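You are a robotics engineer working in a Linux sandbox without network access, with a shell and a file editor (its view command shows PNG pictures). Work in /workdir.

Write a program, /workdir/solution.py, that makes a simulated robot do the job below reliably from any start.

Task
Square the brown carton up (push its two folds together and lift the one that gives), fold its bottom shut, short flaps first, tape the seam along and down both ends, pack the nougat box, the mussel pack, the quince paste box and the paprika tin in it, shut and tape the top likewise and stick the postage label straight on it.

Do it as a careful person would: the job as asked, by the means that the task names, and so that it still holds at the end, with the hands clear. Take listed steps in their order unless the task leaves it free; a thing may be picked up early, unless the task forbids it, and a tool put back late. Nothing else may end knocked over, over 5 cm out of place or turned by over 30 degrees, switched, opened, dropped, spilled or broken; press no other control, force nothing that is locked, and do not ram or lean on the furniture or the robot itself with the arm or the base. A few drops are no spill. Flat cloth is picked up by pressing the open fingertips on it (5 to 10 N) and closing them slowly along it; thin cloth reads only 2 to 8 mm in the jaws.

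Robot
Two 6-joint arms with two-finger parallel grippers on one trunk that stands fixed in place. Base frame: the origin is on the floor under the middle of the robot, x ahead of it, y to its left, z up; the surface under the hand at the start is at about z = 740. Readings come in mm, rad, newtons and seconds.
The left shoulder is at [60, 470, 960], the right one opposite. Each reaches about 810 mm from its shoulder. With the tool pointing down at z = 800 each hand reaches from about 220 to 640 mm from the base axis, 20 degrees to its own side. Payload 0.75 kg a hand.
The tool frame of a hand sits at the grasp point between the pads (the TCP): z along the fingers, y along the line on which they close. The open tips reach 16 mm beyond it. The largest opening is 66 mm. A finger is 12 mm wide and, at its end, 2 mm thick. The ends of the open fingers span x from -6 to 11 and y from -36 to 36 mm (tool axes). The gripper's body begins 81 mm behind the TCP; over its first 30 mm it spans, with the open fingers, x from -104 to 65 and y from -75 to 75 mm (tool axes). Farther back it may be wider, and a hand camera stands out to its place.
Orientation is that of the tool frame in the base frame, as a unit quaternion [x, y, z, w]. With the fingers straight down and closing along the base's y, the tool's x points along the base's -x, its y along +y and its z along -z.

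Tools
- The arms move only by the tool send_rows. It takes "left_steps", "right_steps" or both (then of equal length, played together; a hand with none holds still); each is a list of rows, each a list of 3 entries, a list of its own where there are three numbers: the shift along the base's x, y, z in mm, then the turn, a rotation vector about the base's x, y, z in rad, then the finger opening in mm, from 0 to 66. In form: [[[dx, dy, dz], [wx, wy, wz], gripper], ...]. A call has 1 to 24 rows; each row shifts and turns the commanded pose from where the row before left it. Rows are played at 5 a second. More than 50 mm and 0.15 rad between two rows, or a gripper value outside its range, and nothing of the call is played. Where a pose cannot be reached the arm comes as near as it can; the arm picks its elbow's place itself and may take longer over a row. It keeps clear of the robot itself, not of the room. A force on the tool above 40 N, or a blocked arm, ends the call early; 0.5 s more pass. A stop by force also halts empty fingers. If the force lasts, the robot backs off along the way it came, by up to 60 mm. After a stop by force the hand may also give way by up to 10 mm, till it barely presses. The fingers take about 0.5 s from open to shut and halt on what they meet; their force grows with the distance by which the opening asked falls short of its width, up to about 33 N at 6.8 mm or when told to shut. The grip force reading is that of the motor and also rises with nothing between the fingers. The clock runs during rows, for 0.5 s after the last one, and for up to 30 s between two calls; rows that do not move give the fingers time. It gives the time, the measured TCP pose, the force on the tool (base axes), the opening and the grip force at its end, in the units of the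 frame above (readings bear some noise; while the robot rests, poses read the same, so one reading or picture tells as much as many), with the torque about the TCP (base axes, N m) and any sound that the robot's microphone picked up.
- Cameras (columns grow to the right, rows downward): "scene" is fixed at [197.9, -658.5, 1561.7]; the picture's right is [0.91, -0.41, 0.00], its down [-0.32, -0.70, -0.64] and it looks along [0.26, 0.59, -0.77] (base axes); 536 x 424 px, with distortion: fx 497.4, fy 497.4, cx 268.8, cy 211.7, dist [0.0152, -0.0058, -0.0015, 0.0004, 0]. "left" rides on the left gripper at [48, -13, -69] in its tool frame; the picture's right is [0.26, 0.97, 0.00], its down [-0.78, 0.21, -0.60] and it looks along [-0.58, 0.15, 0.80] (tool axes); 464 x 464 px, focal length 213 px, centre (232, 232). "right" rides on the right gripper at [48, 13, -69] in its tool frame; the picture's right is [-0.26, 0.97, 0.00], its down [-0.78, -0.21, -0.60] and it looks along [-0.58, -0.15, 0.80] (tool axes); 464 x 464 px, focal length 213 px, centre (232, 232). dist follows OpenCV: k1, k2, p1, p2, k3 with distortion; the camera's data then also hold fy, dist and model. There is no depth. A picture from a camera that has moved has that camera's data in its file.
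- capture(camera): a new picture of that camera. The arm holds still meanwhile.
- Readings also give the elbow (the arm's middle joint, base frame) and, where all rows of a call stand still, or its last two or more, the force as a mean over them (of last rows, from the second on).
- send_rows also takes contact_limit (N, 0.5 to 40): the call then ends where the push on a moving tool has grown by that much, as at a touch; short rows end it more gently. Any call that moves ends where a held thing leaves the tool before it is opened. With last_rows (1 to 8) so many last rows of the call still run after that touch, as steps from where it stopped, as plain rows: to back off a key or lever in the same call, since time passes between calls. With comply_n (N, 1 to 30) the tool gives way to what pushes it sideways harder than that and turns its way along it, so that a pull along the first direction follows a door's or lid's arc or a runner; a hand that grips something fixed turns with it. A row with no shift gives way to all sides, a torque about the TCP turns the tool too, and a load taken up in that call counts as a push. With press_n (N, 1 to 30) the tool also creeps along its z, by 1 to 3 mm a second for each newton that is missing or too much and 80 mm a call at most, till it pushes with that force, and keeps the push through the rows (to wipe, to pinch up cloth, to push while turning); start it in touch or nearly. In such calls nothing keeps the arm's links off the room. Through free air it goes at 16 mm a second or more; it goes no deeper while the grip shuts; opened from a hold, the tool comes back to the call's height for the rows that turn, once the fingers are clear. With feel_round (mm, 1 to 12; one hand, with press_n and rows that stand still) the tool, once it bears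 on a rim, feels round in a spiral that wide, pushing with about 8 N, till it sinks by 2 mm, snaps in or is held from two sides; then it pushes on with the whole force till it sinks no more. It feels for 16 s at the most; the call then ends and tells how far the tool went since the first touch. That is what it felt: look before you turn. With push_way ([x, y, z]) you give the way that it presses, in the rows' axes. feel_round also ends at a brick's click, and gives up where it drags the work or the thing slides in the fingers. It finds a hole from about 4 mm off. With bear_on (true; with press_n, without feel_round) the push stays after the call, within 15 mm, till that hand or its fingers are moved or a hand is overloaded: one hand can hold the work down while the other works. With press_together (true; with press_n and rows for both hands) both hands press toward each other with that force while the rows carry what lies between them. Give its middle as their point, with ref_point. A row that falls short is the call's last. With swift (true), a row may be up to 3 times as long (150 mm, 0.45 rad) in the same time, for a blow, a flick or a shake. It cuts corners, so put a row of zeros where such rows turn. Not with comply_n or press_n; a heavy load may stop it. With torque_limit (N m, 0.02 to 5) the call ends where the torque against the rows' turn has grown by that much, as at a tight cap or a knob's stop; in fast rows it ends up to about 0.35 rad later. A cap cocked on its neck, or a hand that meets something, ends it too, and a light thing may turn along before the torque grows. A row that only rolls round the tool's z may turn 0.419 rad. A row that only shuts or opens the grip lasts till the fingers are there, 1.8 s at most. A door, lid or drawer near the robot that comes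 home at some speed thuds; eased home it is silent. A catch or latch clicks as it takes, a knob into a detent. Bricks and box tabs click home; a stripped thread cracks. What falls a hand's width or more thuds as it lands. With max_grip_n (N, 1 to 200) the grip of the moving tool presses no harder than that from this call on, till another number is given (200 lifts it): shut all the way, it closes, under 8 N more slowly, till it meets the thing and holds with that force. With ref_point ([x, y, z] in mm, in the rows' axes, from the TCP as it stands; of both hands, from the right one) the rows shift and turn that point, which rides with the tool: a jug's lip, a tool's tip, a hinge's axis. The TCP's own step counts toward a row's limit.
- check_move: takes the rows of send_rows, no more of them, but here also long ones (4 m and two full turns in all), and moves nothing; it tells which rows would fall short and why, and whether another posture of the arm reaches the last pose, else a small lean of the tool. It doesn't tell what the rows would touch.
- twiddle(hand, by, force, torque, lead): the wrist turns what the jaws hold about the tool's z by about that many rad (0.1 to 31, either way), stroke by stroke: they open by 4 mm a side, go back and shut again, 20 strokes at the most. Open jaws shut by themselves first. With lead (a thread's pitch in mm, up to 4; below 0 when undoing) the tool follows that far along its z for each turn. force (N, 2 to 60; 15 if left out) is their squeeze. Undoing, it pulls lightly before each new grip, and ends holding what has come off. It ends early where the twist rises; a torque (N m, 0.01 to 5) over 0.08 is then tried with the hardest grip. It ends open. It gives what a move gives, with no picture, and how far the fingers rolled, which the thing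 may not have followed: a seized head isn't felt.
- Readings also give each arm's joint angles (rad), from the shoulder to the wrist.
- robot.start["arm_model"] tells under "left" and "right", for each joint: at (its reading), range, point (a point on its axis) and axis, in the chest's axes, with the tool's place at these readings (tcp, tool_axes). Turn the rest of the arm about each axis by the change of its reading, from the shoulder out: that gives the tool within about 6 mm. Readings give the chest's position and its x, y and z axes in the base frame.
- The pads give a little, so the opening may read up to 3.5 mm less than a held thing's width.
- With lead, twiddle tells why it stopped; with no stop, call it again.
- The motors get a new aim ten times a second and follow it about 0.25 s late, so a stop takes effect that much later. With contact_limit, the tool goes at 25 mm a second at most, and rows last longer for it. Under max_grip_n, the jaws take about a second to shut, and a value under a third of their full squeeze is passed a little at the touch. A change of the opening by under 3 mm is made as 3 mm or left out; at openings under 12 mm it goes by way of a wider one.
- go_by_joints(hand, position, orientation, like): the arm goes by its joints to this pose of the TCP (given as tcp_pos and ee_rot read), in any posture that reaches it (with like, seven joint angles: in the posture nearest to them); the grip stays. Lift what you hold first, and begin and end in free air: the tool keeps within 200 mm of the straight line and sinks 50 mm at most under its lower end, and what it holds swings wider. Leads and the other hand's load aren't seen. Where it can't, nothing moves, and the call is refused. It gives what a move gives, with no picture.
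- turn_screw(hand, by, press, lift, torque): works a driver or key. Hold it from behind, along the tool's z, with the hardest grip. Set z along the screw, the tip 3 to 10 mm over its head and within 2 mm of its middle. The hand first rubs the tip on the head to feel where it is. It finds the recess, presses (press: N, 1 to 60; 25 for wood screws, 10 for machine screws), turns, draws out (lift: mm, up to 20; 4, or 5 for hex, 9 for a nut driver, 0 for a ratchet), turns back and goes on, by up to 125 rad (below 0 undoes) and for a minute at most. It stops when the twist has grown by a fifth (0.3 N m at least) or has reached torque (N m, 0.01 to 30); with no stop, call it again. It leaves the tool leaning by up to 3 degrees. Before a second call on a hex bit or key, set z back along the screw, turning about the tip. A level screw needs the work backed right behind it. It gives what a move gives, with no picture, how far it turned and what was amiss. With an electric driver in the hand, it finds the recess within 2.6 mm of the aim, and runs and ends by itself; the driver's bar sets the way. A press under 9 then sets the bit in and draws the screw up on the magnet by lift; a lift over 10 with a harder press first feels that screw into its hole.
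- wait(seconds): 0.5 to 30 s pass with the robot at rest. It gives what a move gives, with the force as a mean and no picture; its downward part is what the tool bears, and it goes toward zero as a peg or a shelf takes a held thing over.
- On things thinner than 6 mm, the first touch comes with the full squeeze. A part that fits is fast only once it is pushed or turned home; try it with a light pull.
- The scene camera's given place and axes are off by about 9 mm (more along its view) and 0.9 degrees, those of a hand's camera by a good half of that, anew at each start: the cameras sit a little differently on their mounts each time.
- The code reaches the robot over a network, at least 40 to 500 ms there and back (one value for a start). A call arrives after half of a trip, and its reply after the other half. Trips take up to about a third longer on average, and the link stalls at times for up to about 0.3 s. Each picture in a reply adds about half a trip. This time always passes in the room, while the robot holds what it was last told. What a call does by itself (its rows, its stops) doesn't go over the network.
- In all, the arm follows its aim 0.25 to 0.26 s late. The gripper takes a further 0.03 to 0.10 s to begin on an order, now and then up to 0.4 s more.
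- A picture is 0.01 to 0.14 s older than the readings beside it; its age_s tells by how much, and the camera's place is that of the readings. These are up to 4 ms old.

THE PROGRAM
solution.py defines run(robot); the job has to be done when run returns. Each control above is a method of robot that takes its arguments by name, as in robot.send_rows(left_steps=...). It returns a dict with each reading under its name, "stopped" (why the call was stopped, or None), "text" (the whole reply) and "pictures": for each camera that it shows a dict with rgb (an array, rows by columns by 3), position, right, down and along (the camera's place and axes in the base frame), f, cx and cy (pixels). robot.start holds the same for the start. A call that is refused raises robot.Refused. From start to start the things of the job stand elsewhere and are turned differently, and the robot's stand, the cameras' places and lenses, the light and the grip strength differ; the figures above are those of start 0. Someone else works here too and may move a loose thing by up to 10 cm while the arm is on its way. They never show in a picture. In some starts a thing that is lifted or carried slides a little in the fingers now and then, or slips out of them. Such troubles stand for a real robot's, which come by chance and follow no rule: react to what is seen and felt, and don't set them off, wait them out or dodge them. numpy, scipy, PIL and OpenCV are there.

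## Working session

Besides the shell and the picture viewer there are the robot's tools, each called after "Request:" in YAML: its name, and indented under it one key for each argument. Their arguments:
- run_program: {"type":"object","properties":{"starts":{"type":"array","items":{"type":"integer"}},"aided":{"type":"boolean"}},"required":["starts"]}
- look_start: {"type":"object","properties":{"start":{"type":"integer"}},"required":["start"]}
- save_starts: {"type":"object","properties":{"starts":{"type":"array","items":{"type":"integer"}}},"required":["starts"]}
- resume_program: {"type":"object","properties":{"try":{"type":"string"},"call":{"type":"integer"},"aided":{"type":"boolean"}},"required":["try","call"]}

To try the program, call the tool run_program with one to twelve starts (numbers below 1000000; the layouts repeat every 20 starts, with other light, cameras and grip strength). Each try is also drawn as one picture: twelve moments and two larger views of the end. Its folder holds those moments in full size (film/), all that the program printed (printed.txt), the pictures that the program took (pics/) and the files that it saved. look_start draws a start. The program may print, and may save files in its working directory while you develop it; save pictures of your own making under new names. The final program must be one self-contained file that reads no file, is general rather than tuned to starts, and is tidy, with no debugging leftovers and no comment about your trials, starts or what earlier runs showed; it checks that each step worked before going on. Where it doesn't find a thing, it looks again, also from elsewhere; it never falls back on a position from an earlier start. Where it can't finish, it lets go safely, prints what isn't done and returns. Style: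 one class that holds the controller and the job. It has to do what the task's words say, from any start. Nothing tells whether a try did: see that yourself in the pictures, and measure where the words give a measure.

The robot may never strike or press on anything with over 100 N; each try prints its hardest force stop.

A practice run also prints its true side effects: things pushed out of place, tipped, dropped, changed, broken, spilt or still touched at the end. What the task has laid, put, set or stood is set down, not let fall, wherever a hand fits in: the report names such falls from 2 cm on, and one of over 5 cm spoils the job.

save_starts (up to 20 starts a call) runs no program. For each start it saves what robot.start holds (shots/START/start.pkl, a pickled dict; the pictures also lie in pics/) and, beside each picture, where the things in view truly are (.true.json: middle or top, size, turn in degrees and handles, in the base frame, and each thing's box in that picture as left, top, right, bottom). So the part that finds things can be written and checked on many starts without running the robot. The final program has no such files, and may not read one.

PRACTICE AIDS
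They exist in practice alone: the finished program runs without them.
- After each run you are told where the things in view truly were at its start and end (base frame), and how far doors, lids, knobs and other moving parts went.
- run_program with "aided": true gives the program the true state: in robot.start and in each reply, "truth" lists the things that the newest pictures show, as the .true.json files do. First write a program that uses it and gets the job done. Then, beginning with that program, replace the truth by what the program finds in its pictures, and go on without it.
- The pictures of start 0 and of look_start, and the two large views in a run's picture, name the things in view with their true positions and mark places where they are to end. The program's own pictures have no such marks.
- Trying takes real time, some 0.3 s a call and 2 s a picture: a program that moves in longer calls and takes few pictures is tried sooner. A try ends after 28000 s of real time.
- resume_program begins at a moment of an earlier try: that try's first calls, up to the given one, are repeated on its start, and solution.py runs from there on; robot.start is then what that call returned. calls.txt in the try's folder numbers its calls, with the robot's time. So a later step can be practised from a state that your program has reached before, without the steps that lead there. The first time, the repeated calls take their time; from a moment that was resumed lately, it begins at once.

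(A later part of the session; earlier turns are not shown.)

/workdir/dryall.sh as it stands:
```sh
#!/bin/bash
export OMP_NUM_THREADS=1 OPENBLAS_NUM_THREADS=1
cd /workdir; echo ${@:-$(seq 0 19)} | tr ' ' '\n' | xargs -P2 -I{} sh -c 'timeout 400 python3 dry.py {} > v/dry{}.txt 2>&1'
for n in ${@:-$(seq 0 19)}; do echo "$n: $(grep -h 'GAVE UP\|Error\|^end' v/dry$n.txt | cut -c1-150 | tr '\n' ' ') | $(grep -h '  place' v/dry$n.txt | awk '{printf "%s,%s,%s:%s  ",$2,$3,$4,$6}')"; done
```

```bash
cd /workdir; cat src/80_label.py; cat src/90_job.py
```

```text
    # ------------------------------------------------------------------ labelling

    def plan_label(self, carton):
        """Pinches a corner of the label's free end and lays it lengthwise on a long flap.

        The opposite corner hangs lowest and stays where it touches, so the hand starts nearer to that corner's place.
        """
        (top, ahead, left), place = lid(carton), self.things["label"].place
        azimuth, roll, yaw, along, steeper = grid(np.outer([-1, 1], np.arange(25, 76, 10)), [0, 180], [0, 180],
                                                  [-32, -16, 0, 16, 32], [0, 7, 14])
        taking, laying = (frame(tilted(65 - part * steeper, azimuth), y=Z) @ spin(Z, roll) for part in (0, 1))
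        side, back = np.outer(-np.sign(azimuth), Y), -unit(taking[..., 2] * [1, 1, 0])
        corner = (13 - LABEL[0] / 2) * X + (LABEL[1] / 2 - 15) * side
        path = [(placed(corner - taking @ TIP + off, place), spin(Z, place[3]) @ taking) for off in
                (60 * back + 35 * Z, 32 * back + 3 * Z, 3 * Z, 25 * Z + 6 * X, 130 * Z + 40 * X)]
        turning = spin(Z, heading(ahead) + yaw)
        middle = top + (turning @ (31 * side + np.outer(along, X))[..., None])[..., 0]
        offs = [z * Z + part * (24 * X - 16 * side)
                for z, part in ((120, 1), (85, 1), (65, 1), (45, 0.6), (25, 0.25), (10, 0.06), (0, 0))]
        path += [(middle + 3 * Z + (turning @ (corner - laying @ TIP + off)[..., None])[..., 0], turning @ laying)
                 for off in offs + [35 * back + 2 * Z, 65 * back + 60 * Z]]
        cost = (75 - np.abs(azimuth)) / 10 + np.abs(along) / 12 + steeper / 4
        stroke = self.easiest(lambda hand: self.choose(hand, *stacked(path), cost, 8, -5, leap=[4], opening=20,
                                                       ignore=("label",), touch=("carton",)))
        if not stroke:
            raise RuntimeError("no hand can take the label to the carton")
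        return changed(stroke, opening=26, place=vec(*middle[stroke.index], heading(ahead) + yaw[stroke.index]))

    def lay_label(self):
        stroke = self.approach("label", lambda: self.plan_label(self.carton))
        self.check_carton([self.snapshot(camera) for camera in CAMERAS])
        hand, (place, rot) = stroke.hand, (self.things["label"].place, stroke.rot[2])
        hanging = box((place[:3] - 35 * Z - stroke.pos[2]) @ rot, (90, LABEL[1], 70), rot.T @ spin(Z, place[3]))
        self.grasp("label", stroke, 0, 200, fill(hanging, 20))
        self.travel(hand, stroke.q[5], pace=0.4)
        self.settle(hand)
        self.trace([stroke], range(6, 12), 6)
        self.let_go(hand, 12)
        self.trace([stroke], [12], 5)
        self.trace([stroke], [13])
        self.things["label"] = Record(shape=label_shape("card"), place=stroke.place)
        self.see_carton()
        self.find_again("label")

    def plan_dab(self):
        """A fingertip presses the label down spot by spot, from its middle outward."""
        place = self.things["label"].place
        marks = [(x, y, z) for x in (0, 24, 48, -24, -48) for y in (0, -28, 28) for z in (12, 0)]
        points = placed(np.array([(0, 0, 70)] + marks + [(0, 0, 70)], float), place)
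        rot, tilt, _, _ = tool_options([10, 25, 40], place[3] + vec(-90, 90))
        pos = np.stack([touching(point, Z, rot) for point in points], 1)
        return self.choose("right", pos, rot[:, None], tilt / 20, opening=0, touch=("carton", "label"))

    def dab(self):
        stroke = self.plan_dab()
        self.begin(stroke)
        for j in range(1, len(stroke.pos) - 1, 2):
            self.trace([stroke], [j])
            self.trace([stroke], [j + 1], 6, pushes={"right": -4 * Z})
            self.trace([stroke], [j], pushes={"right": np.zeros(3)})
        self.trace([stroke], [-1])
        self.see_carton()
        self.find_again("label")

    def labelled(self):
        off = np.abs((self.things["label"].place[:3] - self.carton.pos) @ self.carton.rot[:, ::2])
        return (off < (HALF_LONG, HALF_WIDE)).all()

    def stick_label(self):
        for _ in range(4):
            if not self.labelled():
                self.bring(lambda carton: [self.plan_label(carton)], self.drag, (370, -130, -10), (35, 60, 15), 5)
                self.attempt(self.lay_label)
        if not self.labelled():
            raise RuntimeError("the label is not on the carton")
        self.attempt(self.dab)
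        if abs(wrap(self.things["label"].place[3] - heading(lid(self.carton)[1]), 180)) > 8:
            raise RuntimeError("the label sits askew")
    # ------------------------------------------------------------------ the job

    def steps(self):
        return {"looking over the table": self.survey,
                "squaring the carton up": self.square_up,
                "shutting and taping its bottom": lambda: self.shut(BOTTOM),
                "turning it over": self.turn_over,
                "packing it": self.pack,
                "shutting and taping its top": lambda: self.shut(TOP),
                "sticking the label on": self.stick_label}

    def work(self):
        steps = self.steps()
        try:
            for name in list(steps):
                steps[name]()
                del steps[name]
        except self.troubles as trouble:
            print(f"Stopped, as {trouble}. Not done: {', '.join(steps)}.")
        self.free_hands()
        for hand in SIDE:
            with suppress(*self.troubles):
                self.rest(hand)


def run(robot):
    Packer(robot).work()
```

```bash
cd /workdir; (./dryall.sh > v/dryall_142.txt 2>&1 &) ; cat solution.py; cat src/70_pack.py; cat src/35_handling.py
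```

```text
exec(open('/workdir/dev.py').read())
def run(robot):
    d=Dev(robot); d.probing=False; d.verbose=True
    try:
        d.lay_label(); t=d.truth['postage label']
        say('LABEL ERR %.1f'%wrap(t['yaw']+90-heading(d.k.rot[:,0]),180),'own %.1f'%wrap(d.things['label'].place[3]-heading(d.carton.rot[:,0]),180),t['foot_top_z'],I((vec(*t['centre'])-d.k.pos)@d.k.rot))
    except Exception: say(traceback.format_exc())
    # ------------------------------------------------------------------ packing

    def plan_spread(self, carton):
        """Each hand bends a long flap outward, so that a hand fits in."""
        strokes = []
        for hand, index in long_sides(carton).items():
            inward, start = SIDE[hand] * lid(carton)[2], np.clip(carton.flaps[TOP, index], -30, 25)
            rot, tilt, _, roll = tool_options([15, 22, 30, 38, 46], heading(inward) + np.arange(-75, 76, 15))
            across = np.degrees(np.arctan2(rot[..., 2] @ inward, -rot[:, 2, 2]))
            pos = [on_flap(flap(carton, TOP, index, angle), -1, rot)
                   for angle in np.r_[start + 15, start + 15, np.linspace(start, -95, 7)]]
            pos = [pos[0] + 50 * Z, *pos[1:], pos[-1] + 60 * Z - 15 * inward, pos[-1] + 110 * Z]
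            cost = np.where(across < 39, (tilt + across) / 20 + 2 * (roll == 0), np.inf)
            strokes.append(self.choose(hand, np.stack(pos, 1), rot[:, None], cost, 12, 0, opening=0,
                                       ignore=(f"carton flap {TOP}{index}",), beside=strokes and strokes[0]))
        return strokes

    def spread(self):
        strokes = self.plan_spread(self.carton)
        self.set_about(*strokes)
        self.trace(strokes, [1], 20)
        self.trace(strokes, range(2, 9), 10)
        self.call("wait", seconds=3)
        self.believe(folded(self.carton, TOP, {FRONT: -52, BACK: -52}))
        self.trace(strokes, [9, 10], 15)
        self.see_carton(loose=[TOP])

    def size_of(self, name):
        return 2 * self.things[name].shape.boxes[0].half

    def plan_move(self, hand, name, place, grips, there=None, turning=None, heights=()):
        """Takes a thing at its place by one of some grips, and sets it down there, turned so, from some heights."""
        path = [(there + (turning @ grips.held_pos[..., None])[..., 0] + height, turning @ grips.held_rot) for height in heights]
        if place is not None:
            path = [(placed(grips.pos, place) + z * Z, spin(Z, place[3]) @ grips.rot) for z in (85, 25, 0, 15, 70)] + path
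        width = self.size_of(name)[1]
        stroke = self.choose(hand, *stacked(path), grips.cost, 12, -4, leap=[4] * (len(path) > 5),
                             opening=min(width + 10, OPEN), touch=(name, "table", "board", f"carton flap {BOTTOM}"))
        return changed(stroke, grip=picked(grips, stroke.index), opening=min(width + 22, OPEN))

    def plan_pack(self, carton, name, hand, place=None):
        """Things at the ends go in leaning about their inner lower edge, to keep the hand off the short flaps."""
        (_, ahead, left), size, way = lid(carton), self.size_of(name), np.sign(SLOTS[name][0])
        grips = box_grips(size, [-16, -8, 0, 8, 16], [-16, -8, 0, 8, 16])
        i, lean, yaw = grid(np.arange(len(grips.pos)), [12, 16, 20, 24] if way else [0], [0, 180])
        leaning, half = spin(left, -way * lean), way * size[1] / 2 * ahead
        return self.plan_move(hand, name, place, changed(picked(grips, i), cost=grips.cost[i] + lean / 8),
                              self.slot(carton, name)[:3] - half + leaning @ half,
                              leaning @ spin(Z, heading(left) + yaw),
                              [z * Z - way * inward * ahead for z, inward in ((195, 8), (110, 8), (30, 4), (0, 0))])

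    def plan_relay(self, hand, name, spot=None):
        """Takes a thing however it can be reached, to set it down at a spot."""
        size, place = self.size_of(name), self.things[name].place
        grips = box_grips(size, np.arange(-48, 49, 12), vec(-0.2, 0, 0.2) * size[0], np.arange(-20, 21, 10), [-16, 0, 16])
        if spot is None:
            return self.plan_move(hand, name, place, grips)
        i, yaw = grid(np.arange(len(grips.pos)), [0, 180])
        return self.plan_move(hand, name, place, picked(grips, i), spot[:3], spin(Z, spot[3] + yaw), np.outer([70, 35, 12, -3], Z))

    def slot(self, carton, name):
        """The place for a thing in the carton: its own, or where that is too small for it, on top of what is there."""
        (_, ahead, left), size = lid(carton), self.size_of(name)
        along, aside = SLOTS[name]
        aside = np.sign(aside) * min(abs(aside), (WIDTH - size[0]) / 2 - 4)
        place = vec(*(carton.pos + along * ahead + aside * left)[:2], self.table + 2 * BOARD, heading(left))
        footprint = placed(plane(*np.outer(size[:2], np.linspace(-0.46, 0.46, 7)), 10).reshape(-1, 3), place)
        for b in self.inside.values():
            if box_distance(b, (footprint - carton.pos) @ carton.rot).min() < 0 and not along:
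                return vec(*(carton.pos + np.clip(carton.rot @ b.centre @ left, -30, 30) * left)[:2],
                           place[2] + 2 * b.half[2], place[3])
        return place

    def meeting_spots(self):
        """Spots of the table where the left hand could leave a thing for the right one, and how bad each is."""
        points = plane(np.arange(max(self.table_edge + 45, 240), 560, 15), np.arange(-260, 260, 15), self.table).reshape(-1, 3)
        bad = sum(np.maximum(norm((points - shoulder(hand))[:, :2]) - reach, 0) / 15
                  for hand, reach in (("left", 610), ("right", 560)))
        for height, wanted in ((20, 80), (70, 80), (110, 110), (150, 110)):
            room = [box_distance(b, points + height * Z) for name, b in self.world.items()
                    if not name.startswith(("table", "board"))]
            bad = bad + np.maximum(wanted - np.min(room, 0), 0) / 15
        rim = np.abs(self.on_board(points))
        return points, bad + np.maximum(35 - rim, 0) / 3

    def best_spot(self, name, points, bad, strain):
        """The place of least strain where a thing lies flat and free at one of the less bad points, or None."""
        edges = self.things[name].shape.edges[:, :3]
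        i, yaw = grid(np.argsort(bad)[:200], np.arange(0, 180, 15))
        places = np.column_stack([points[i], yaw])
        within = self.on_board(placed(edges, places))
        places[:, 2] += TRAY * (within.min(-1) > 0)
        good = ((within.min(-1) > 0) | (within.max(-1) < -8)) & (self.room_for(placed(edges, places) + 20 * Z) > 17)
        found = []
        for count, place in enumerate(places[good][np.argsort((bad[i] + 2 * self.rng.random(len(i)))[good])][:200]):
            if count > 25 and found:
                break
            with suppress(RuntimeError):
                found.append((strain(place), count, place))
        return min(found)[2] if found else None

    def meeting_spot(self, hand, name):
        """The place where a hand best leaves a thing for the right one to pack, or None."""
        return self.best_spot(name, *self.meeting_spots(), lambda place: (
            self.plan_pack(self.carton, name, "right", place).strain + self.plan_relay(hand, name, place).strain))

    def parking_spot(self, hand, name, due):
        """A place on the board where a thing is well away from the one that is due, or None."""
        points = self.meeting_spots()[0]
        points = points[self.on_board(points) > 20]
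        return self.best_spot(name, points, -norm(points - self.things[due].place[:3]) / 20,
                              lambda place: self.plan_relay(hand, name, place).strain)

    def move_good(self, name, plan, place):
        stroke, size = self.approach(name, plan), self.size_of(name)
        hand, grip = stroke.hand, stroke.grip
        self.grasp(name, stroke, size[1], 15, fill(box((size[2] / 2 * Z - grip.held_pos) @ grip.held_rot, size, grip.held_rot.T), 12))
        self.travel(hand, stroke.q[5], pace=0.8)
        for j, step in ((6, 20), (7, 12)):
            self.trace([stroke], [j], step)
            self.settle(hand)
        self.trace([stroke], [8], 6)
        self.let_go(hand, min(size[1] + 10, OPEN))
        self.note(name, self.things[name].shape, place)
        self.trace([stroke], [7, 6, 5], 15)
        if self.spot(name, [self.snapshot(hand)]) is None:
            self.find_again(name)

    def easiest(self, plan):
        """The stroke of the hand that can best carry out a plan, or None."""
        strokes = []
        for hand in SIDE:
            with suppress(RuntimeError):
                strokes.append(plan(hand))
        return min(strokes, key=lambda stroke: stroke.strain, default=None)

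    def relay(self, name, find_spot):
        """Moves a thing to a spot outside the carton; tells whether there was a way to."""
        taking = self.easiest(lambda hand: self.plan_relay(hand, name))
        spot = find_spot(taking.hand, name) if taking else None
        if spot is not None:
            self.move_good(name, lambda: self.plan_relay(taking.hand, name, spot), spot)
        return spot is not None

    def pack_next(self):
        """Takes a thing to the carton, or to where the hand that reaches into the carton can take it.

        The things for the carton's ends go in first; one that is not yet due is moved only to make way.
        """
        waiting = [name for name in GOODS if name not in self.inside]
        due = [name for name in waiting if SLOTS[name][0]] or waiting[:1]
        for name in due:
            def plan(hand):
                return self.plan_pack(self.carton, name, hand, self.things[name].place)

            packing = self.easiest(plan)
            if (not packing or (packing.strain > 12 and name not in self.passed)) and self.relay(name, self.meeting_spot):
                self.passed.add(name)
                return
            if packing:
                self.move_good(name, lambda: plan(packing.hand), self.slot(self.carton, name))
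                self.see_carton(loose=[TOP], hands=[packing.hand])
                return
        others = set(waiting) - self.parked - {due[0]}
        for name in sorted(others, key=lambda other: norm(self.things[other].place[:2] - self.things[due[0]].place[:2])):
            if self.relay(name, lambda hand, name: self.parking_spot(hand, name, due[0])):
                self.parked.add(name)
                return
        raise RuntimeError(f"no hand can take the {due[0]}")

    def pack(self):
        def whole_plan(carton):
            strokes = [self.plan_pack(carton, name, "right") for name in list(GOODS)[:2]]
            return strokes + [Record(strain=2 * self.meeting_spots()[1].min())]

        for _ in range(3):
            if self.carton.flaps[TOP, [FRONT, BACK]].max() > -30:
                self.bring(self.plan_spread, self.carry, (380, -150, -20))
                self.attempt(self.spread)
        if not self.inside:
            self.bring(whole_plan, self.carry, (380, -280, -10), (35, 70, 15))
        for _ in range(24):
            self.attempt(self.pack_next)
            for name in GOODS:
                if name not in self.inside and self.within(self.things[name].place):
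                    b, carton = self.world.pop(name), self.carton
                    self.inside[name] = box((b.centre - carton.pos) @ carton.rot, 2 * b.half, carton.rot.T @ b.rot)
            self.imagine(self.carton)
            if len(self.inside) == len(GOODS):
                return
        raise RuntimeError("not all things are in the carton")
    # ------------------------------------------------------------------ taking things and letting go
    # A stroke that takes a thing begins: over it, close to it, at it, lifted a little, lifted clear.

    def approach(self, name, plan):
        """Brings a hand close to a thing, with a last look on the way; gives the stroke that plan made for it."""
        for _ in range(4):
            stroke = plan()
            self.begin(stroke, busy=self.pushing())
            moved = self.spot(name, [self.snapshot(stroke.hand)])
            if moved is None:
                self.find_again(name)
            elif moved < 15:
                stroke, before = plan(), stroke
                if stroke.hand == before.hand and np.abs(stroke.q[0] - before.q[0]).max() < 0.6:
                    self.trace([stroke], [1])
                    self.settle(stroke.hand, tolerance=1.5)
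                    return stroke
        raise RuntimeError(f"the {name} cannot be got at")

    def set_about(self, *strokes):
        """Takes hands to the starts of strokes at the carton, and makes sure that it has stayed where it was."""
        self.begin(*strokes)
        self.settle(*(stroke.hand for stroke in strokes))
        self.check_carton([self.snapshot(camera) for camera in CAMERAS])

    def knead(self, stroke, mark, gap, step=8.0):
        """Goes on to a waypoint while the fingers close on a flap that slides between them."""
        for _ in range(3):
            try:
                self.trace([stroke], [mark], step, grips={"right": gap})
                return
            except RuntimeError as stop:
                if "left the tool" not in str(stop):
                    raise

    def pinch_flap(self):
        self.set_grip("right", 0, max_grip_n=200)
        if not 0.8 < self.gap("right") < 8:
            self.set_grip("right", 36)
            raise RuntimeError("the flap was missed")

    def grasp(self, name, stroke, width, force, balls):
        """Goes on to a thing, grips it and lifts it."""
        hand = stroke.hand
        self.trace([stroke], [2], 10)
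        if (stroke.pos[2] - self.pose(hand)[0]) @ unit(stroke.pos[2] - stroke.pos[1]) > 9:
            raise RuntimeError(f"the fingers did not get round the {name}")
        self.settle(hand)
        self.set_grip(hand, 0, 8, max_grip_n=force)
        if abs(self.gap(hand) - width) > 4.5:
            self.set_grip(hand, stroke.opening)
            raise RuntimeError(f"the {name} was missed")
        self.held[hand], self.load[hand] = name, balls
        if name != "gun" or name not in self.homes:
            self.homes[name] = stroke, self.things[name]
        self.world = {key: b for key, b in self.world.items() if not key.startswith(name)}
        self.trace([stroke], [3], 6)
        self.trace([stroke], [4], 15)

    def let_go(self, hand, opening):
        self.set_grip(hand, opening, 4)
        self.unload(hand)

    def unload(self, hand):
        self.load[hand], self.point[hand] = np.zeros((0, 4)), TIP
        return self.held.pop(hand)

    def put_back(self, hand):
        """Sets what a hand holds down where it was taken from; the gun, where it lay at first."""
        name = self.held[hand]
        stroke, thing = self.homes[name]
        self.travel(hand, stroke.q[4], pace=0.7)
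        self.trace([stroke], [3])
        self.settle(hand)
        self.glide({hand: [(stroke.pos[2] - 3 * Z, stroke.rot[2])]}, 6)
        self.let_go(hand, stroke.opening)
        self.note(name, thing.shape, thing.place)
        self.trace([stroke], [1, 0])

    def withdraw(self, hand):
        """Stops a hand pushing or pinching, and backs it off by the freest way."""
        if self.push[hand].any():
            self.press({hand: np.zeros(3)}, 2)
        if hand not in self.held:
            self.point[hand] = TIP
        if hand not in self.held and self.gap(hand) > 1.5 and self.grip[hand] < OPEN:
            self.set_grip(hand, min(self.gap(hand) + 25, OPEN))
        pos, rot = self.goal(hand)
        if self.clearance(hand, self.joints(hand)) > 30:
            return
        back = -rot[:, 2]
        ways = unit(np.array([Z, back, Z + back, Z + 2 * back * [1, 1, 0], 3 * Z + back]))
        q = inverse(hand, pos + ways[:, None] * np.linspace(5, 70, 14)[:, None], np.broadcast_to(rot, (5, 14, 3, 3)),
                    self.aim[hand][4] + self.offset[hand][4] < 0)
        room = self.clearance(hand, np.nan_to_num(q))
        merit = np.where(np.isnan(q).any((1, 2)), -np.inf, (room + 4 * np.minimum(room, 0)).mean(-1) + 6 * ways[:, 2])
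        self.shift(hand, 70 * ways[np.argmax(merit)], step=15)

    def free_hands(self):
        """Gets both hands clear and empty; gives the things that have slipped from them, and where."""
        for hand in self.held:
            with suppress(*self.troubles):
                self.set_grip(hand, 0, 8)
        lost = [(self.tip(hand), self.unload(hand)) for hand in self.emptied()]
        for step in (self.withdraw, self.withdraw, self.put_back):
            for hand in ("right", "left"):
                if step == self.withdraw or hand in self.held:
                    with suppress(*self.troubles):
                        step(hand)
        return lost

    def dare(self, stuck):
        """Where no way was found, the plans from then on accept a little less room."""
        self.daring = min(self.daring + 3 * stuck, 9)

    def attempt(self, step, *arguments):
        """Tries a step; where it fails, frees the hands and looks how things stand."""
        before, readings = self.carton, self.now
        try:
            step(*arguments)
        except self.troubles as trouble:
            print(f"{step.__name__}: {trouble}")
            self.dare(self.now is readings or "cannot get there" in str(trouble))
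            for point, name in self.free_hands():
                self.find_again(name, point)
            self.see_anyhow(before)
```

Request:
resume_program:
  try: "135_start229"
  call: 726
  aided: true

```text
start 229: the program ran to its end; ended at 1580 s after 37 calls; force stops 0; side effects: none; picture: runs/142_start229/film.png
truly, at the start (base frame, mm): brown carton middle [369.0, -137.0, 742.0], turned -67.0 degrees; nougat box middle [425.0, 100.0, 759.0], turned -11.0 degrees; brown carton inside top [331.0, -154.0, 816.0], turned -67.0 degrees; mussel pack middle [430.0, 186.0, 762.0], turned -16.0 degrees; quince paste box middle [575.0, 254.0, 766.0], turned -17.0 degrees; paprika tin middle [547.0, 138.0, 781.0], turned -7.0 degrees; postage label middle [456.0, 298.0, 823.0], turned -13.0 degrees; parcel board middle [488.0, 213.0, 744.0], turned -13.0 degrees; label feeder middle [462.0, 323.0, 785.0], turned -13.0 degrees; brown carton left wall middle [357.0, -107.0, 748.0], turned to 2.0 degrees (shut 90.0, open 0.0); brown carton left bottom flap middle [282.0, -139.0, 748.0], turned to 0.0 degrees (shut 90.0, open 0.0); brown carton left top flap middle [431.0, -75.0, 748.0], turned to 0.0 degrees (shut 90.0, open 0.0); brown carton front bottom flap middle [291.0, -171.0, 742.0], turned to 0.0 degrees (shut 90.0, open 0.0); brown carton front top flap middle [448.0, -104.0, 742.0], turned to 0.0 degrees (shut 90.0, open 0.0); brown carton back wall middle [426.0, -270.0, 751.0], turned to 178.0 degrees (shut 90.0, open 0.0); brown carton back bottom flap middle [348.0, -304.0, 751.0], turned to 0.0 degrees (shut 90.0, open 0.0)
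truly, at the end (base frame, mm): brown carton middle [348.0, -214.0, 790.0], turned 158.0 degrees; postage label middle [392.0, -116.0, 840.0], turned -110.0 degrees; brown carton front top flap middle [362.0, -180.0, 838.0], turned to 90.4 degrees (shut 90.0, open 0.0); brown carton right top flap middle [310.0, -118.0, 834.0], turned to 90.6 degrees (shut 90.0, open 0.0); brown carton back top flap middle [388.0, -110.0, 838.0], turned to 90.2 degrees (shut 90.0, open 0.0); brown carton left top flap middle [439.0, -172.0, 834.0], turned to 90.5 degrees (shut 90.0, open 0.0); brown carton back wall middle [402.0, -76.0, 790.0], turned to 91.1 degrees (shut 90.0, open 0.0); brown carton right wall middle [276.0, -104.0, 790.0], turned to 88.9 degrees (shut 90.0, open 0.0); brown carton left wall middle [474.0, -185.0, 790.0], turned to 88.9 degrees (shut 90.0, open 0.0); parcel board middle [488.0, 213.0, 744.0], turned -13.0 degrees; label feeder middle [463.0, 323.0, 785.0], turned -13.0 degrees; red tape gun middle [444.0, -508.0, 777.0], turned 0.0 degrees; tape gun board middle [434.0, -520.0, 744.0], turned -89.0 degrees
truly, parts that move: brown carton left wall turns from 90 (shut) to 0 (open) degrees: 2 at the start, 2 to 88.9 on the way, 88.9 at the end; brown carton left bottom flap turns from 90 (shut) to 0 (open) degrees: 0 at the start, 0 to 0 on the way, 0 at the end; brown carton left top flap turns from 90 (shut) to 0 (open) degrees: 0 at the start, 0 to 91.2 on the way, 90.5 at the end; brown carton front bottom flap turns from 90 (shut) to 0 (open) degrees: 0 at the start, 0 to 0 on the way, 0 at the end; brown carton front top flap turns from 90 (shut) to 0 (open) degrees: 0 at the start, 0 to 90.4 on the way, 90.4 at the end; brown carton back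 wall turns from 90 (shut) to 0 (open) degrees: 178 at the start, 91.1 to 178 on the way, 91.1 at the end; brown carton back bottom flap turns from 90 (shut) to 0 (open) degrees: 0 at the start, 0 to 0 on the way, 0 at the end; brown carton right top flap turns from 90 (shut) to 0 (open) degrees: 91 at the start, 90.6 to 91 on the way, 90.6 at the end
```

```bash
cd /workdir; grep -h "LABEL" runs/142_*/printed.txt runs/142_*/log.txt 2>/dev/null | head
```

```text
LABEL ERR 2.3 own 1.4 [840.0, 841.0] -5 50 33
```

Request:
resume_program:
  try: "135_start233"
  call: 672
  aided: true

```text
start 233: the program ran to its end; ended at 1511 s after 30 calls; force stops 0; side effects: none; picture: runs/143_start233/film.png
truly, at the start (base frame, mm): nougat box middle [290.0, 135.0, 759.0], turned -86.0 degrees; brown carton inside top [402.0, -175.0, 816.0], turned -121.0 degrees; mussel pack middle [374.0, 154.0, 762.0], turned -91.0 degrees; quince paste box middle [479.0, 33.0, 766.0], turned -92.0 degrees; paprika tin middle [360.0, 28.0, 781.0], turned -82.0 degrees; postage label middle [489.0, 158.0, 823.0], turned -88.0 degrees; brown carton left bottom flap middle [386.0, -127.0, 748.0], turned to 0.0 degrees (shut 90.0, open 0.0); parcel board middle [416.0, 105.0, 744.0], turned -88.0 degrees; brown carton front bottom flap middle [365.0, -153.0, 742.0], turned to 0.0 degrees (shut 90.0, open 0.0); brown carton back bottom flap middle [290.0, -277.0, 751.0], turned to 0.0 degrees (shut 90.0, open 0.0); brown carton left wall middle [455.0, -169.0, 748.0], turned to 2.0 degrees (shut 90.0, open 0.0); brown carton back wall middle [363.0, -321.0, 751.0], turned to 178.0 degrees (shut 90.0, open 0.0); label feeder middle [515.0, 159.0, 785.0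], turned -88.0 degrees; brown carton left top flap middle [525.0, -211.0, 748.0], turned to 0.0 degrees (shut 90.0, open 0.0); brown carton front top flap middle [511.0, -241.0, 742.0], turned to 0.0 degrees (shut 90.0, open 0.0); brown carton back top flap middle [436.0, -365.0, 751.0], turned to 0.0 degrees (shut 90.0, open 0.0)
truly, at the end (base frame, mm): brown carton middle [356.0, -229.0, 790.0], turned 159.0 degrees; postage label middle [397.0, -128.0, 841.0], turned -108.0 degrees; brown carton front top flap middle [369.0, -195.0, 838.0], turned to 90.5 degrees (shut 90.0, open 0.0); brown carton right top flap middle [317.0, -133.0, 833.0], turned to 91.6 degrees (shut 90.0, open 0.0); brown carton back top flap middle [394.0, -124.0, 838.0], turned to 90.4 degrees (shut 90.0, open 0.0); brown carton left top flap middle [447.0, -186.0, 833.0], turned to 92.2 degrees (shut 90.0, open 0.0); brown carton back wall middle [408.0, -90.0, 790.0], turned to 91.3 degrees (shut 90.0, open 0.0); brown carton right wall middle [282.0, -120.0, 790.0], turned to 88.7 degrees (shut 90.0, open 0.0); brown carton left wall middle [481.0, -198.0, 790.0], turned to 88.7 degrees (shut 90.0, open 0.0); parcel board middle [416.0, 105.0, 744.0], turned -88.0 degrees; label feeder middle [515.0, 159.0, 785.0], turned -87.0 degrees; red tape gun middle [434.0, -542.0, 777.0], turned -9.0 degrees
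truly, parts that move: brown carton left bottom flap turns from 90 (shut) to 0 (open) degrees: 0 at the start, 0 to 0 on the way, 0 at the end; brown carton front bottom flap turns from 90 (shut) to 0 (open) degrees: 0 at the start, 0 to 0 on the way, 0 at the end; brown carton back bottom flap turns from 90 (shut) to 0 (open) degrees: 0 at the start, 0 to 0 on the way, 0 at the end; brown carton left wall turns from 90 (shut) to 0 (open) degrees: 2 at the start, 2 to 88.7 on the way, 88.7 at the end; brown carton back wall turns from 90 (shut) to 0 (open) degrees: 178 at the start, 91.3 to 178 on the way, 91.3 at the end; brown carton left top flap turns from 90 (shut) to 0 (open) degrees: 0 at the start, 0 to 92.9 on the way, 92.2 at the end; brown carton front top flap turns from 90 (shut) to 0 (open) degrees: 0 at the start, 0 to 90.5 on the way, 90.5 at the end; brown carton back top flap turns from 90 (shut) to 0 (open) degrees: 0 at the start, 0 to 90.4 on the way, 90.4 at the end
```

```bash
cd /workdir; grep -h "LABEL" runs/143_*/printed.txt runs/143_*/log.txt 2>/dev/null | head; cat v/dryall_142.txt; ls runs | tail -4
```

```text
LABEL ERR 3.5 own 3.5 [839.0, 842.0] -3 51 35
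140_start236
141_start236
142_start229
143_start233
```

```bash
cd /workdir; grep -n "get round\|CK" runs/135_start231/log.txt | sed -n 1,80p | cut -c1-200; cat src/20_motion.py
```

```text
7:CK drag 395 -201 call 55 t 147
16:CK drag 395 -201 call 76 t 176
25:CK drag 395 -201 call 92 t 193
34:CK open_up  call 112 t 214
55:CK shove 473 -178 call 142 t 263
62:CK shove 544 -180 call 156 t 288
69:CK shove 620 -183 call 169 t 312
76:CK stand_up  call 184 t 342
88:CK bend_square  call 203 t 376
101:CK carry 420 -174 call 223 t 420
111:CK crease 1 call 240 t 449
123:CK crease 3 call 262 t 486
136:CK seal  call 283 t 524
185:CK drag 408 -180 call 354 t 665
195:CK roll_over  call 373 t 694
233:CK spread  call 417 t 753
242:CK carry 417 -289 call 435 t 796
252:CK pack_next  call 452 t 815
259:  FAILED pack_next  : the fingers did not get round the mussel pack @ grasp:1556 < move_good:2428 < relay:2453 < pack_next:2468
264:CK pack_next  call 464 t 839
282:CK pack_next  call 485 t 873
298:CK pack_next  call 510 t 920
312:CK pack_next  call 529 t 945
322:  FAILED pack_next  : the fingers did not get round the nougat box @ grasp:1556 < move_good:2428 < relay:2453 < pack_next:2468
327:CK pack_next  call 547 t 974
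334:  FAILED pack_next  : the fingers did not get round the nougat box @ grasp:1556 < move_good:2428 < relay:2453 < pack_next:2468
339:CK pack_next  call 562 t 997
346:  FAILED pack_next  : the fingers did not get round the nougat box @ grasp:1556 < move_good:2428 < relay:2453 < pack_next:2468
351:CK pack_next  call 577 t 1020
367:CK pack_next  call 605 t 1069
383:CK pack_next  call 625 t 1107
397:CK pack_next  call 648 t 1140
415:CK pack_next  call 674 t 1184
430:CK pack_next  call 702 t 1219
448:CK carry 421 -172 call 723 t 1260
458:CK crease 1 call 738 t 1281
472:CK crease 3 call 760 t 1322
484:CK seal  call 783 t 1361
534:CK drag 403 -109 call 858 t 1494
544:CK lay_label  call 879 t 1524
560:CK dab  call 911 t 1562

class Packer:
    """The arms' controller, the eyes and the job."""

    def __init__(self, robot):
        self.robot = robot
        self.now = robot.start
        self.rng = np.random.default_rng(0)
        self.offset = {h: np.zeros(6) for h in SIDE}
        self.grip = {h: OPEN for h in SIDE}
        self.load = {h: np.zeros((0, 4)) for h in SIDE}
        self.point = {h: TIP for h in SIDE}
        self.aim, self.slip, self.trim, self.push, self.sent = {}, {}, {}, {}, {}
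        for hand in SIDE:
            self.restart(hand)
        self.table, self.table_edge = TABLE, 0.0
        self.body = [box((0, 0, 724), (360, 1400, 200))] + [box(shoulder(h) - 100 * Z, (200, 200, 120), corner=100) for h in SIDE]
        self.world = {"stand": box((0, 0, 730), (350, 1400, 200))}
        self.errors = {camera: np.zeros(12) for camera in CAMERAS}
        self.mount, self.white, self.things, self.held, self.homes = {}, {}, {}, {}, {}
        self.troubles = RuntimeError, robot.Refused
        self.carton, self.doubted, self.taped, self.sealed = None, None, set(), set()
        self.passed, self.parked, self.inside = set(), set(), {}
        self.heard, self.daring, self.firmer, self.fold_heights = "", 0, 0, (7, 10, 5.5, 8.5)

    # ------------------------------------------------------------------ readings

    def call(self, name, **arguments):
        reply = getattr(self.robot, name)(**arguments)
        if "t" in reply:
            self.now = reply
            self.heard += str(reply.get("heard", ""))
        return reply

    def reading(self, hand):
        """The joint angles as read, freed of their noise by the steadier reading of the tool's pose."""
        rough = np.delete(np.array(self.now[hand + "_joint angles"], float), 2)
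        fine = inverse(hand, *self.read_pose(hand), rough[4] < 0)
        return fine if np.abs(fine - rough).max() < 0.02 else rough

    def read_pose(self, hand):
        return (np.array(self.now[hand + "_tcp_pos"], float),
                Rotation.from_quat(self.now[hand + "_ee_rot"]).as_matrix())

    def joints(self, hand):
        return self.reading(hand) + self.offset[hand]

    def pose(self, hand):
        """Where the tool is."""
        return forward(hand, self.joints(hand))

    def goal(self, hand):
        """Where the tool was last told to be."""
        return forward(hand, self.aim[hand] + self.offset[hand])

    def tip(self, hand):
        """Where the point that the hand works with is."""
        pos, rot = self.pose(hand)
        return pos + rot @ self.point[hand]

    def gap(self, hand):
        return self.now[hand + "_finger_gap"]

    def emptied(self):
        """The hands whose fingers have shut on nothing where they held a thing; a label is too thin to tell."""
        return [hand for hand, name in self.held.items() if name != "label" and self.gap(hand) < 10]

    def pushing(self):
        return tuple(hand for hand in SIDE if self.push[hand].any())

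    def restart(self, hand):
        """Takes the arm to be told to stay where it is, as it is after a stop."""
        self.aim[hand] = self.reading(hand)
        self.slip[hand], self.trim[hand], self.push[hand] = np.zeros(6), np.zeros(6), np.zeros(3)
        self.sent[hand] = forward(hand, self.aim[hand] - joint_drag(hand, self.aim[hand])[0])

    # ------------------------------------------------------------------ moving

    def command(self, hand, q):
        """Aims at true joint angles q and gives the angles to command for them."""
        aim = q - self.offset[hand]
        step = aim - self.aim[hand]
        sag, friction = joint_drag(hand, aim)
        self.slip[hand] = np.clip(self.slip[hand] + step / 0.001, -1, 1)
        self.trim[hand] = self.trim[hand] * np.exp(-np.abs(step) / 0.25)
        self.aim[hand] = aim
        give = joint_give(hand, q, self.push[hand], self.point[hand]) if self.push[hand].any() else 0
        return aim - sag + self.slip[hand] * friction + self.trim[hand] + give

    def follow(self, paths, grips=None, pushes=None, **options):
        """Plays joint paths (one row each entry) of one or both hands.

        On the way, the force that a hand pushes with changes evenly to the one in pushes, and stays.
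        """
        self.grip.update(grips or {})
        rows = {hand: [] for hand in paths}
        count = max(map(len, paths.values()))
        for i in range(count):
            for hand, force in (pushes or {}).items():
                self.push[hand] = self.push[hand] + (force - self.push[hand]) / (count - i)
            poses = {h: forward(h, self.command(h, path[min(i, len(path) - 1)])) for h, path in paths.items()}
            size = max(max(norm(pos - self.sent[h][0]) / 49, norm(rotvec(rot @ self.sent[h][1].T)) / 0.147)
                       for h, (pos, rot) in poses.items())
            for hand, pose in poses.items():
                for pos, rot in zip(*between(self.sent[hand], pose, int(size) + 1)):
                    shift = np.round(pos - self.sent[hand][0], 1)
                    swing = np.round(rotvec(rot @ self.sent[hand][1].T), 3)
                    self.sent[hand] = self.sent[hand][0] + shift, turn(swing) @ self.sent[hand][1]
                    rows[hand].append([shift.tolist(), swing.tolist(), float(self.grip[hand])])
        for first in range(0, len(rows[hand]), 24):
            reply = self.call("send_rows", **{h + "_steps": r[first:first + 24] for h, r in rows.items()}, **options)
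            short = [h for h in paths if any(key.startswith(h + " hand out of reach") for key in reply)]
            if reply["stopped"] or short:
                for hand in SIDE if reply["stopped"] else paths:
                    self.restart(hand)
                    if short:
                        self.by_joints(hand, self.joints(hand))
                raise RuntimeError(reply["stopped"] or f"the {short[0]} hand fell short")
            for hand in self.emptied():
                raise RuntimeError(f"the {self.held[hand]} has left the tool")

    def solve(self, hand, pos, rot):
        """The joint path for a row of tool poses, in the wrist's present posture."""
        path = inverse(hand, np.asarray(pos, float), rot, self.aim[hand][4] + self.offset[hand][4] < 0)
        if np.isnan(path).any():
            raise RuntimeError(f"the {hand} hand cannot reach")
        return path

    def glide(self, ways, step=25.0, **options):
        """Moves hands in step with each other along straight lines through their lists of poses."""
        last, paths = {hand: self.goal(hand) for hand in ways}, {hand: [] for hand in ways}
        for poses in zip(*ways.values()):
            poses = dict(zip(ways, poses))
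            count = max(max(norm(pos - last[h][0]) / step, norm(rotvec(rot @ last[h][1].T)) / 0.1, 1)
                        for h, (pos, rot) in poses.items())
            for hand, pose in poses.items():
                paths[hand] += list(self.solve(hand, *between(last[hand], pose, int(np.ceil(count - 1e-6)))))
            last = poses
        self.follow(paths, **options)

    def trace(self, strokes, marks, step=25.0, **options):
        """Moves hands through some waypoints of their strokes."""
        self.glide({s.hand: [(s.pos[j], s.rot[j]) for j in marks] for s in strokes}, step, **options)

    def shift(self, hand, *moves, step=25.0, **options):
        pos, rot = self.goal(hand)
        self.glide({hand: [(pos + move, rot) for move in np.cumsum(moves, 0)]}, step, **options)

    def press(self, pushes, rows=4):
        """Changes the forces that hands push with where they are."""
        self.follow({h: [self.aim[h] + self.offset[h]] * rows for h in pushes}, pushes=pushes)

    def set_grip(self, hand, opening, rows=3, **options):
        self.follow({hand: [self.aim[hand] + self.offset[hand]] * rows}, {hand: opening}, **options)

    def settle(self, *hands, tolerance=2.0):
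        """Nudges hands in free air until they stand where they were told to."""
        for _ in range(3):
            paths = {}
            for hand in hands:
                if norm(self.pose(hand)[0] - self.goal(hand)[0]) > tolerance:
                    error = self.reading(hand) - self.aim[hand]
                    error = np.where(np.abs(error) > vec(1.5, 1.5, 2, 4, 4, 6) / 1000, np.clip(error, -0.04, 0.04), 0)
                    way = np.where(error == 0, self.slip[hand], -np.sign(error))
                    # A joint that must turn back is led short, so that it does not overshoot.
                    short = 0.2 * (way - self.slip[hand]) * joint_drag(hand, self.aim[hand])[1]
                    self.trim[hand], self.slip[hand] = self.trim[hand] - error - short, way
                    paths[hand] = [self.aim[hand] + self.offset[hand]] * 2
            if not paths:
                return
            self.follow(paths)

    def held_up(self):
        """How far each hand stays above where it was told to be."""
        return vec(*(self.pose(hand)[0][2] - self.goal(hand)[0][2] for hand in SIDE))

    def sink(self, hands, by, **options):
        self.glide({hand: [(self.goal(hand)[0] - by * Z, self.goal(hand)[1])] for hand in hands}, 4, **options)

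    def touch_down(self):
        """Lowers each hand little by little until it rests on the table."""
        free = self.held_up()
        for _ in range(7):
            free = np.minimum(free, self.held_up())
            aloft = list(itertools.compress(SIDE, self.held_up() - free < 3.5))
            if aloft:
                self.sink(aloft, 2.5)

    # ------------------------------------------------------------------ planning

    def balls(self, hand, q, opening=None):
        """Centres and radii of balls that fill the arm, and how many of them (the first) may touch things."""
        fingers, body = hand_balls(hand, self.grip[hand] if opening is None else opening)
        local = np.vstack([self.load[hand], fingers, body])
        elbow, wrist, pos, rot = links(hand, q)
        part = np.linspace(0, 0.85, 6)[:, None]
        centres = np.concatenate([pos[..., None, :] + local[:, :3] @ np.swapaxes(rot, -1, -2),
                                  elbow[..., None, :] + part * (wrist - elbow)[..., None, :]], -2)
        return centres, np.r_[local[:, 3], np.full(6, 38.0)], len(local) - len(body)

    def clearance(self, hand, q, opening=None, touch=(), ignore=(), other=None):
        """How far the arm stays from everything at each of the joint vectors q.

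        The fingers and what they hold may meet the things named in touch. The other arm is taken
        to stand at the joint angles other, or where it is.
        """
        centres, radii, soft = self.balls(hand, q, opening)
        lowest, highest = centres.reshape(-1, 3).min(0) - 100, centres.reshape(-1, 3).max(0) + 100
        room = np.full(q.shape[:-1], 60.0)
        for name, b in self.world.items():
            span = np.abs(b.rot) @ b.half
            if name.startswith(tuple(ignore)) or (b.centre + span < lowest).any() or (b.centre - span > highest).any():
                continue
            first = soft if name.startswith(tuple(touch)) else 0
            room = np.minimum(room, (box_distance(b, centres[..., first:, :]) - radii[first:]).min(-1))
        if lowest[0] < 200 and "stand" not in ignore:
            # The robot refuses to come nearer to its own body, so that room counts threefold.
            room = np.minimum(room, 3 * (room_from(self.body, SHELL, *forward(hand, q - self.offset[hand])) - 6))
        if "arm" not in ignore:
            theirs, their_radii, _ = self.balls(OTHER[hand], self.joints(OTHER[hand]) if other is None else other)
            room = np.minimum(room, apart(centres, radii, theirs, their_radii) - 10)
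        return room

    def choose(self, hand, pos, rot, cost=0.0, want=20.0, least=3.0, leap=(), opening=OPEN, touch=(), ignore=(),
               beside=None):
        """Picks the best of several strokes, given as poses [option, waypoint].

        Gives a record with the option's index, its poses, its joint angles and its strain (lower is
        better). From the waypoints in leap, the arm will travel to the next by any way. Meanwhile,
        the other hand may go through the stroke beside.
        """
        pos, rot = np.broadcast_arrays(np.asarray(pos, float)[..., None], rot)
        pos, count, least = pos[..., 0], len(pos), least - self.daring
        q = np.concatenate([inverse(hand, pos, rot, flipped) for flipped in (False, True)])
        read = q - self.offset[hand]
        slack = np.minimum(read - LOW, HIGH - read).min((-1, -2))
        slack = np.minimum(slack, q[..., 2].min(-1) - ELBOW_BEND - 0.38 + self.daring / 100)
        slack = np.minimum(slack, np.abs(read[..., 4]).min(-1) - 0.15)
        steps = np.abs(np.diff(q, axis=1))
        jump = np.delete(steps, list(leap), 1).max((-1, -2), initial=0)
        way_there = 0.3 * np.abs(q[:, 0] - self.joints(hand)) @ JOINT_COST
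        score = (np.tile(cost + np.zeros(count), 2) + 10 * np.maximum(0.3 - slack, 0) + way_there
                 + 0.3 * steps[:, list(leap)].sum(1) @ JOINT_COST)
        order = [i for i in np.argsort(score) if slack[i] > 0.05 and jump[i] < 1.2 and score[i] < np.inf][:1200]
        best = None
        for first in range(0, len(order), 24):
            some = np.array(order[first:first + 24])
            if best and score[some[0]] > best.score:
                break
            room = self.clearance(hand, q[some], opening, touch, ignore + ("arm",)).min(-1)
            if beside and room.max() > least:
                mine, theirs = self.balls(hand, q[some], opening), self.balls(beside.hand, beside.q, beside.opening)
                for j in range(0, len(beside.q), len(beside.q) // 6 + 1):
                    room = np.minimum(room, apart(mine[0][:, j], mine[1], theirs[0][j], theirs[1]) - 5)
            total = np.where(room > least, score[some] + 0.4 * np.maximum(want - room, 0), np.inf)
            k = np.argmin(total)
            if total[k] < (best.score if best else np.inf):
                index = some[k] % count
                best = Record(hand=hand, index=index, q=q[some[k]], pos=pos[index].copy(), rot=rot[index],
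                              score=total[k], strain=total[k] - way_there[some[k]], opening=opening)
        if not best:
            raise RuntimeError(f"the {hand} hand cannot get there")
        return best

    def route(self, hand, start, end, opening, margin=25.0):
        """Joint waypoints from start to end that keep clear of everything, by a margin if they can."""
        ends = np.array([start, end])
        end_points = forward(hand, ends)[0]
        end_room = np.minimum(self.clearance(hand, ends, opening), 0.8 * margin) - 3

        def clear(q):
            away = norm(forward(hand, q)[0][:, None] - end_points) + 60 * norm((q[:, None] - ends)[..., 3:])
            return self.clearance(hand, q, opening) > np.minimum(end_room + margin * away / 125, margin).min(-1)

        def passable(a, b):
            return clear(np.linspace(a, b, int(np.abs(b - a) @ JOINT_COST / 0.07) + 3)).all()

        if passable(start, end):
            return [end]
        nodes = [start, end]
        for q in ends:
            pos, rot = forward(hand, q)
            ways = [Z, -rot[:, 2], unit(Z - rot[:, 2] + 1e-6), unit(shoulder(hand) + 400 * Z - pos)]
            lifted = pos + np.array([way * far for way in ways for far in (40, 90, 160, 250)])
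            nodes += list(inverse(hand, lifted, np.broadcast_to(rot, (len(lifted), 3, 3)), q[4] < 0))
        nodes = np.array([q for q in nodes if not np.isnan(q).any()])
        for spread in (0.15, 0.3, 0.5):
            a, b = (nodes[self.rng.integers(len(nodes), size=90)] for _ in range(2))
            mixed = a + self.rng.random((90, 1)) * (b - a) + self.rng.normal(0, spread, (90, 6))
            mixed[:, 1] -= self.rng.random(90) * 2 * spread
            extra = np.vstack([nodes[2:], mixed])
            read = extra - self.offset[hand]
            extra = extra[((read > LOW + 0.08) & (read < HIGH - 0.08)).all(-1) & (extra[:, 2] > 0.4)]
            nodes = np.vstack([ends, extra[clear(extra)]])
            length = norm((nodes[:, None] - nodes) * JOINT_COST) + 0.15
            length[0, 1] = length[1, 0] = np.inf
            passed = set()
            for _ in range(150):
                far, before = dijkstra(length + 0.15 * length ** 2, indices=1, return_predecessors=True)
                if np.isinf(far[0]):
                    break
                chain = [0]
                while chain[-1] != 1:
                    chain.append(before[chain[-1]])
                for i, j in zip(chain, chain[1:]):
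                    if (i, j) not in passed and not passable(nodes[i], nodes[j]):
                        length[i, j] = length[j, i] = np.inf
                        break
                    passed.add((i, j))
                else:
                    return list(nodes[chain[1:]])
        if margin > 8:
            return self.route(hand, start, end, opening, margin / 2)
        raise RuntimeError(f"no clear way for the {hand} arm")

    def by_joints(self, hand, q, depth=0):
        """One straight move in joint space, for where rows would meet the wrist's singularity."""
        before = self.aim[hand], self.slip[hand], self.trim[hand]
        command = self.command(hand, q)
        pos, rot = forward(hand, command)
        try:
            reply = self.call("go_by_joints", hand=hand, position=pos.tolist(), like=np.insert(command, 2, 0).tolist(),
                              orientation=Rotation.from_matrix(rot).as_quat().tolist())
        except self.robot.Refused as refusal:
            self.aim[hand], self.slip[hand], self.trim[hand] = before
            if depth == 3:
                raise RuntimeError(str(refusal)) from refusal
            middle = (self.aim[hand] + self.offset[hand] + q) / 2
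            if abs(middle[4]) < 0.15:
                middle[4] = np.copysign(0.15, middle[4])
            self.by_joints(hand, middle, depth + 1)
            self.by_joints(hand, q, depth + 1)
            return
        self.sent[hand] = pos, rot
        if reply["stopped"]:
            for h in SIDE:
                self.restart(h)
            raise RuntimeError(reply["stopped"])

    def pass_through(self, hand, waypoints, grips, pace):
        last, path = self.aim[hand] + self.offset[hand], []
        for q in waypoints:
            wrist = vec(last[4], q[4]) - self.offset[hand][4]
            if wrist[0] * wrist[1] < 0 or np.abs(wrist).min() < 0.14:
                if path:
                    self.follow({hand: path}, grips)
                self.by_joints(hand, q)
                path = []
            else:
                pos, rot = forward(hand, np.linspace(last, q, 11))
                rows = max(norm(np.diff(pos, axis=0)).max() * 10 / 45, np.abs(q - last).max() / 0.16,
                           norm(rotvec(rot[1:] @ np.swapaxes(rot[:-1], 1, 2))).max() * 10 / 0.135)
                path += list(np.linspace(last, q, int(rows / pace) + 2)[1:])
            last = q
        self.follow({hand: path + [last]}, grips)
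        if np.abs(self.joints(hand) - last).max() > 0.1:
            self.restart(hand)
            raise RuntimeError(f"the {hand} arm did not arrive")

    def travel(self, hand, end, grip=None, pace=1.0):
        """Takes the arm through free air to the joint angles end."""
        grip = self.grip[hand] if grip is None else grip
        if grip != self.grip[hand] and self.clearance(hand, self.joints(hand), OPEN) < 5:
            self.travel(hand, end, None, pace)
            self.set_grip(hand, grip)
            return
        for tries_left in (2, 1, 0):
            start, opening = self.aim[hand] + self.offset[hand], max(grip, self.grip[hand])
            try:
                waypoints = self.route(hand, start, end, opening)
            except RuntimeError:
                waypoints = self.route(hand, start, at_rest(hand), opening) + self.route(hand, at_rest(hand), end, opening)
            try:
                self.pass_through(hand, waypoints, {hand: grip}, pace)
                return
            except RuntimeError as stop:
                if not tries_left or "left the tool" in str(stop):
                    raise

    def rest(self, hand):
        self.travel(hand, at_rest(hand))

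    def begin(self, *strokes, busy=(), pace=1.0):
        """Takes hands to the starts of their strokes; an arm that is in the way, and not busy, makes room."""
        for stroke in strokes:
            other = OTHER[stroke.hand]
            way = stroke.q if len(strokes) == 1 else stroke.q[:1]
            if other not in busy and self.clearance(stroke.hand, way, ignore=tuple(self.world)).min() < 25:
                self.rest(other)
            self.travel(stroke.hand, stroke.q[0], None if stroke.hand in self.held else stroke.opening, pace)
            busy += (stroke.hand,)
```

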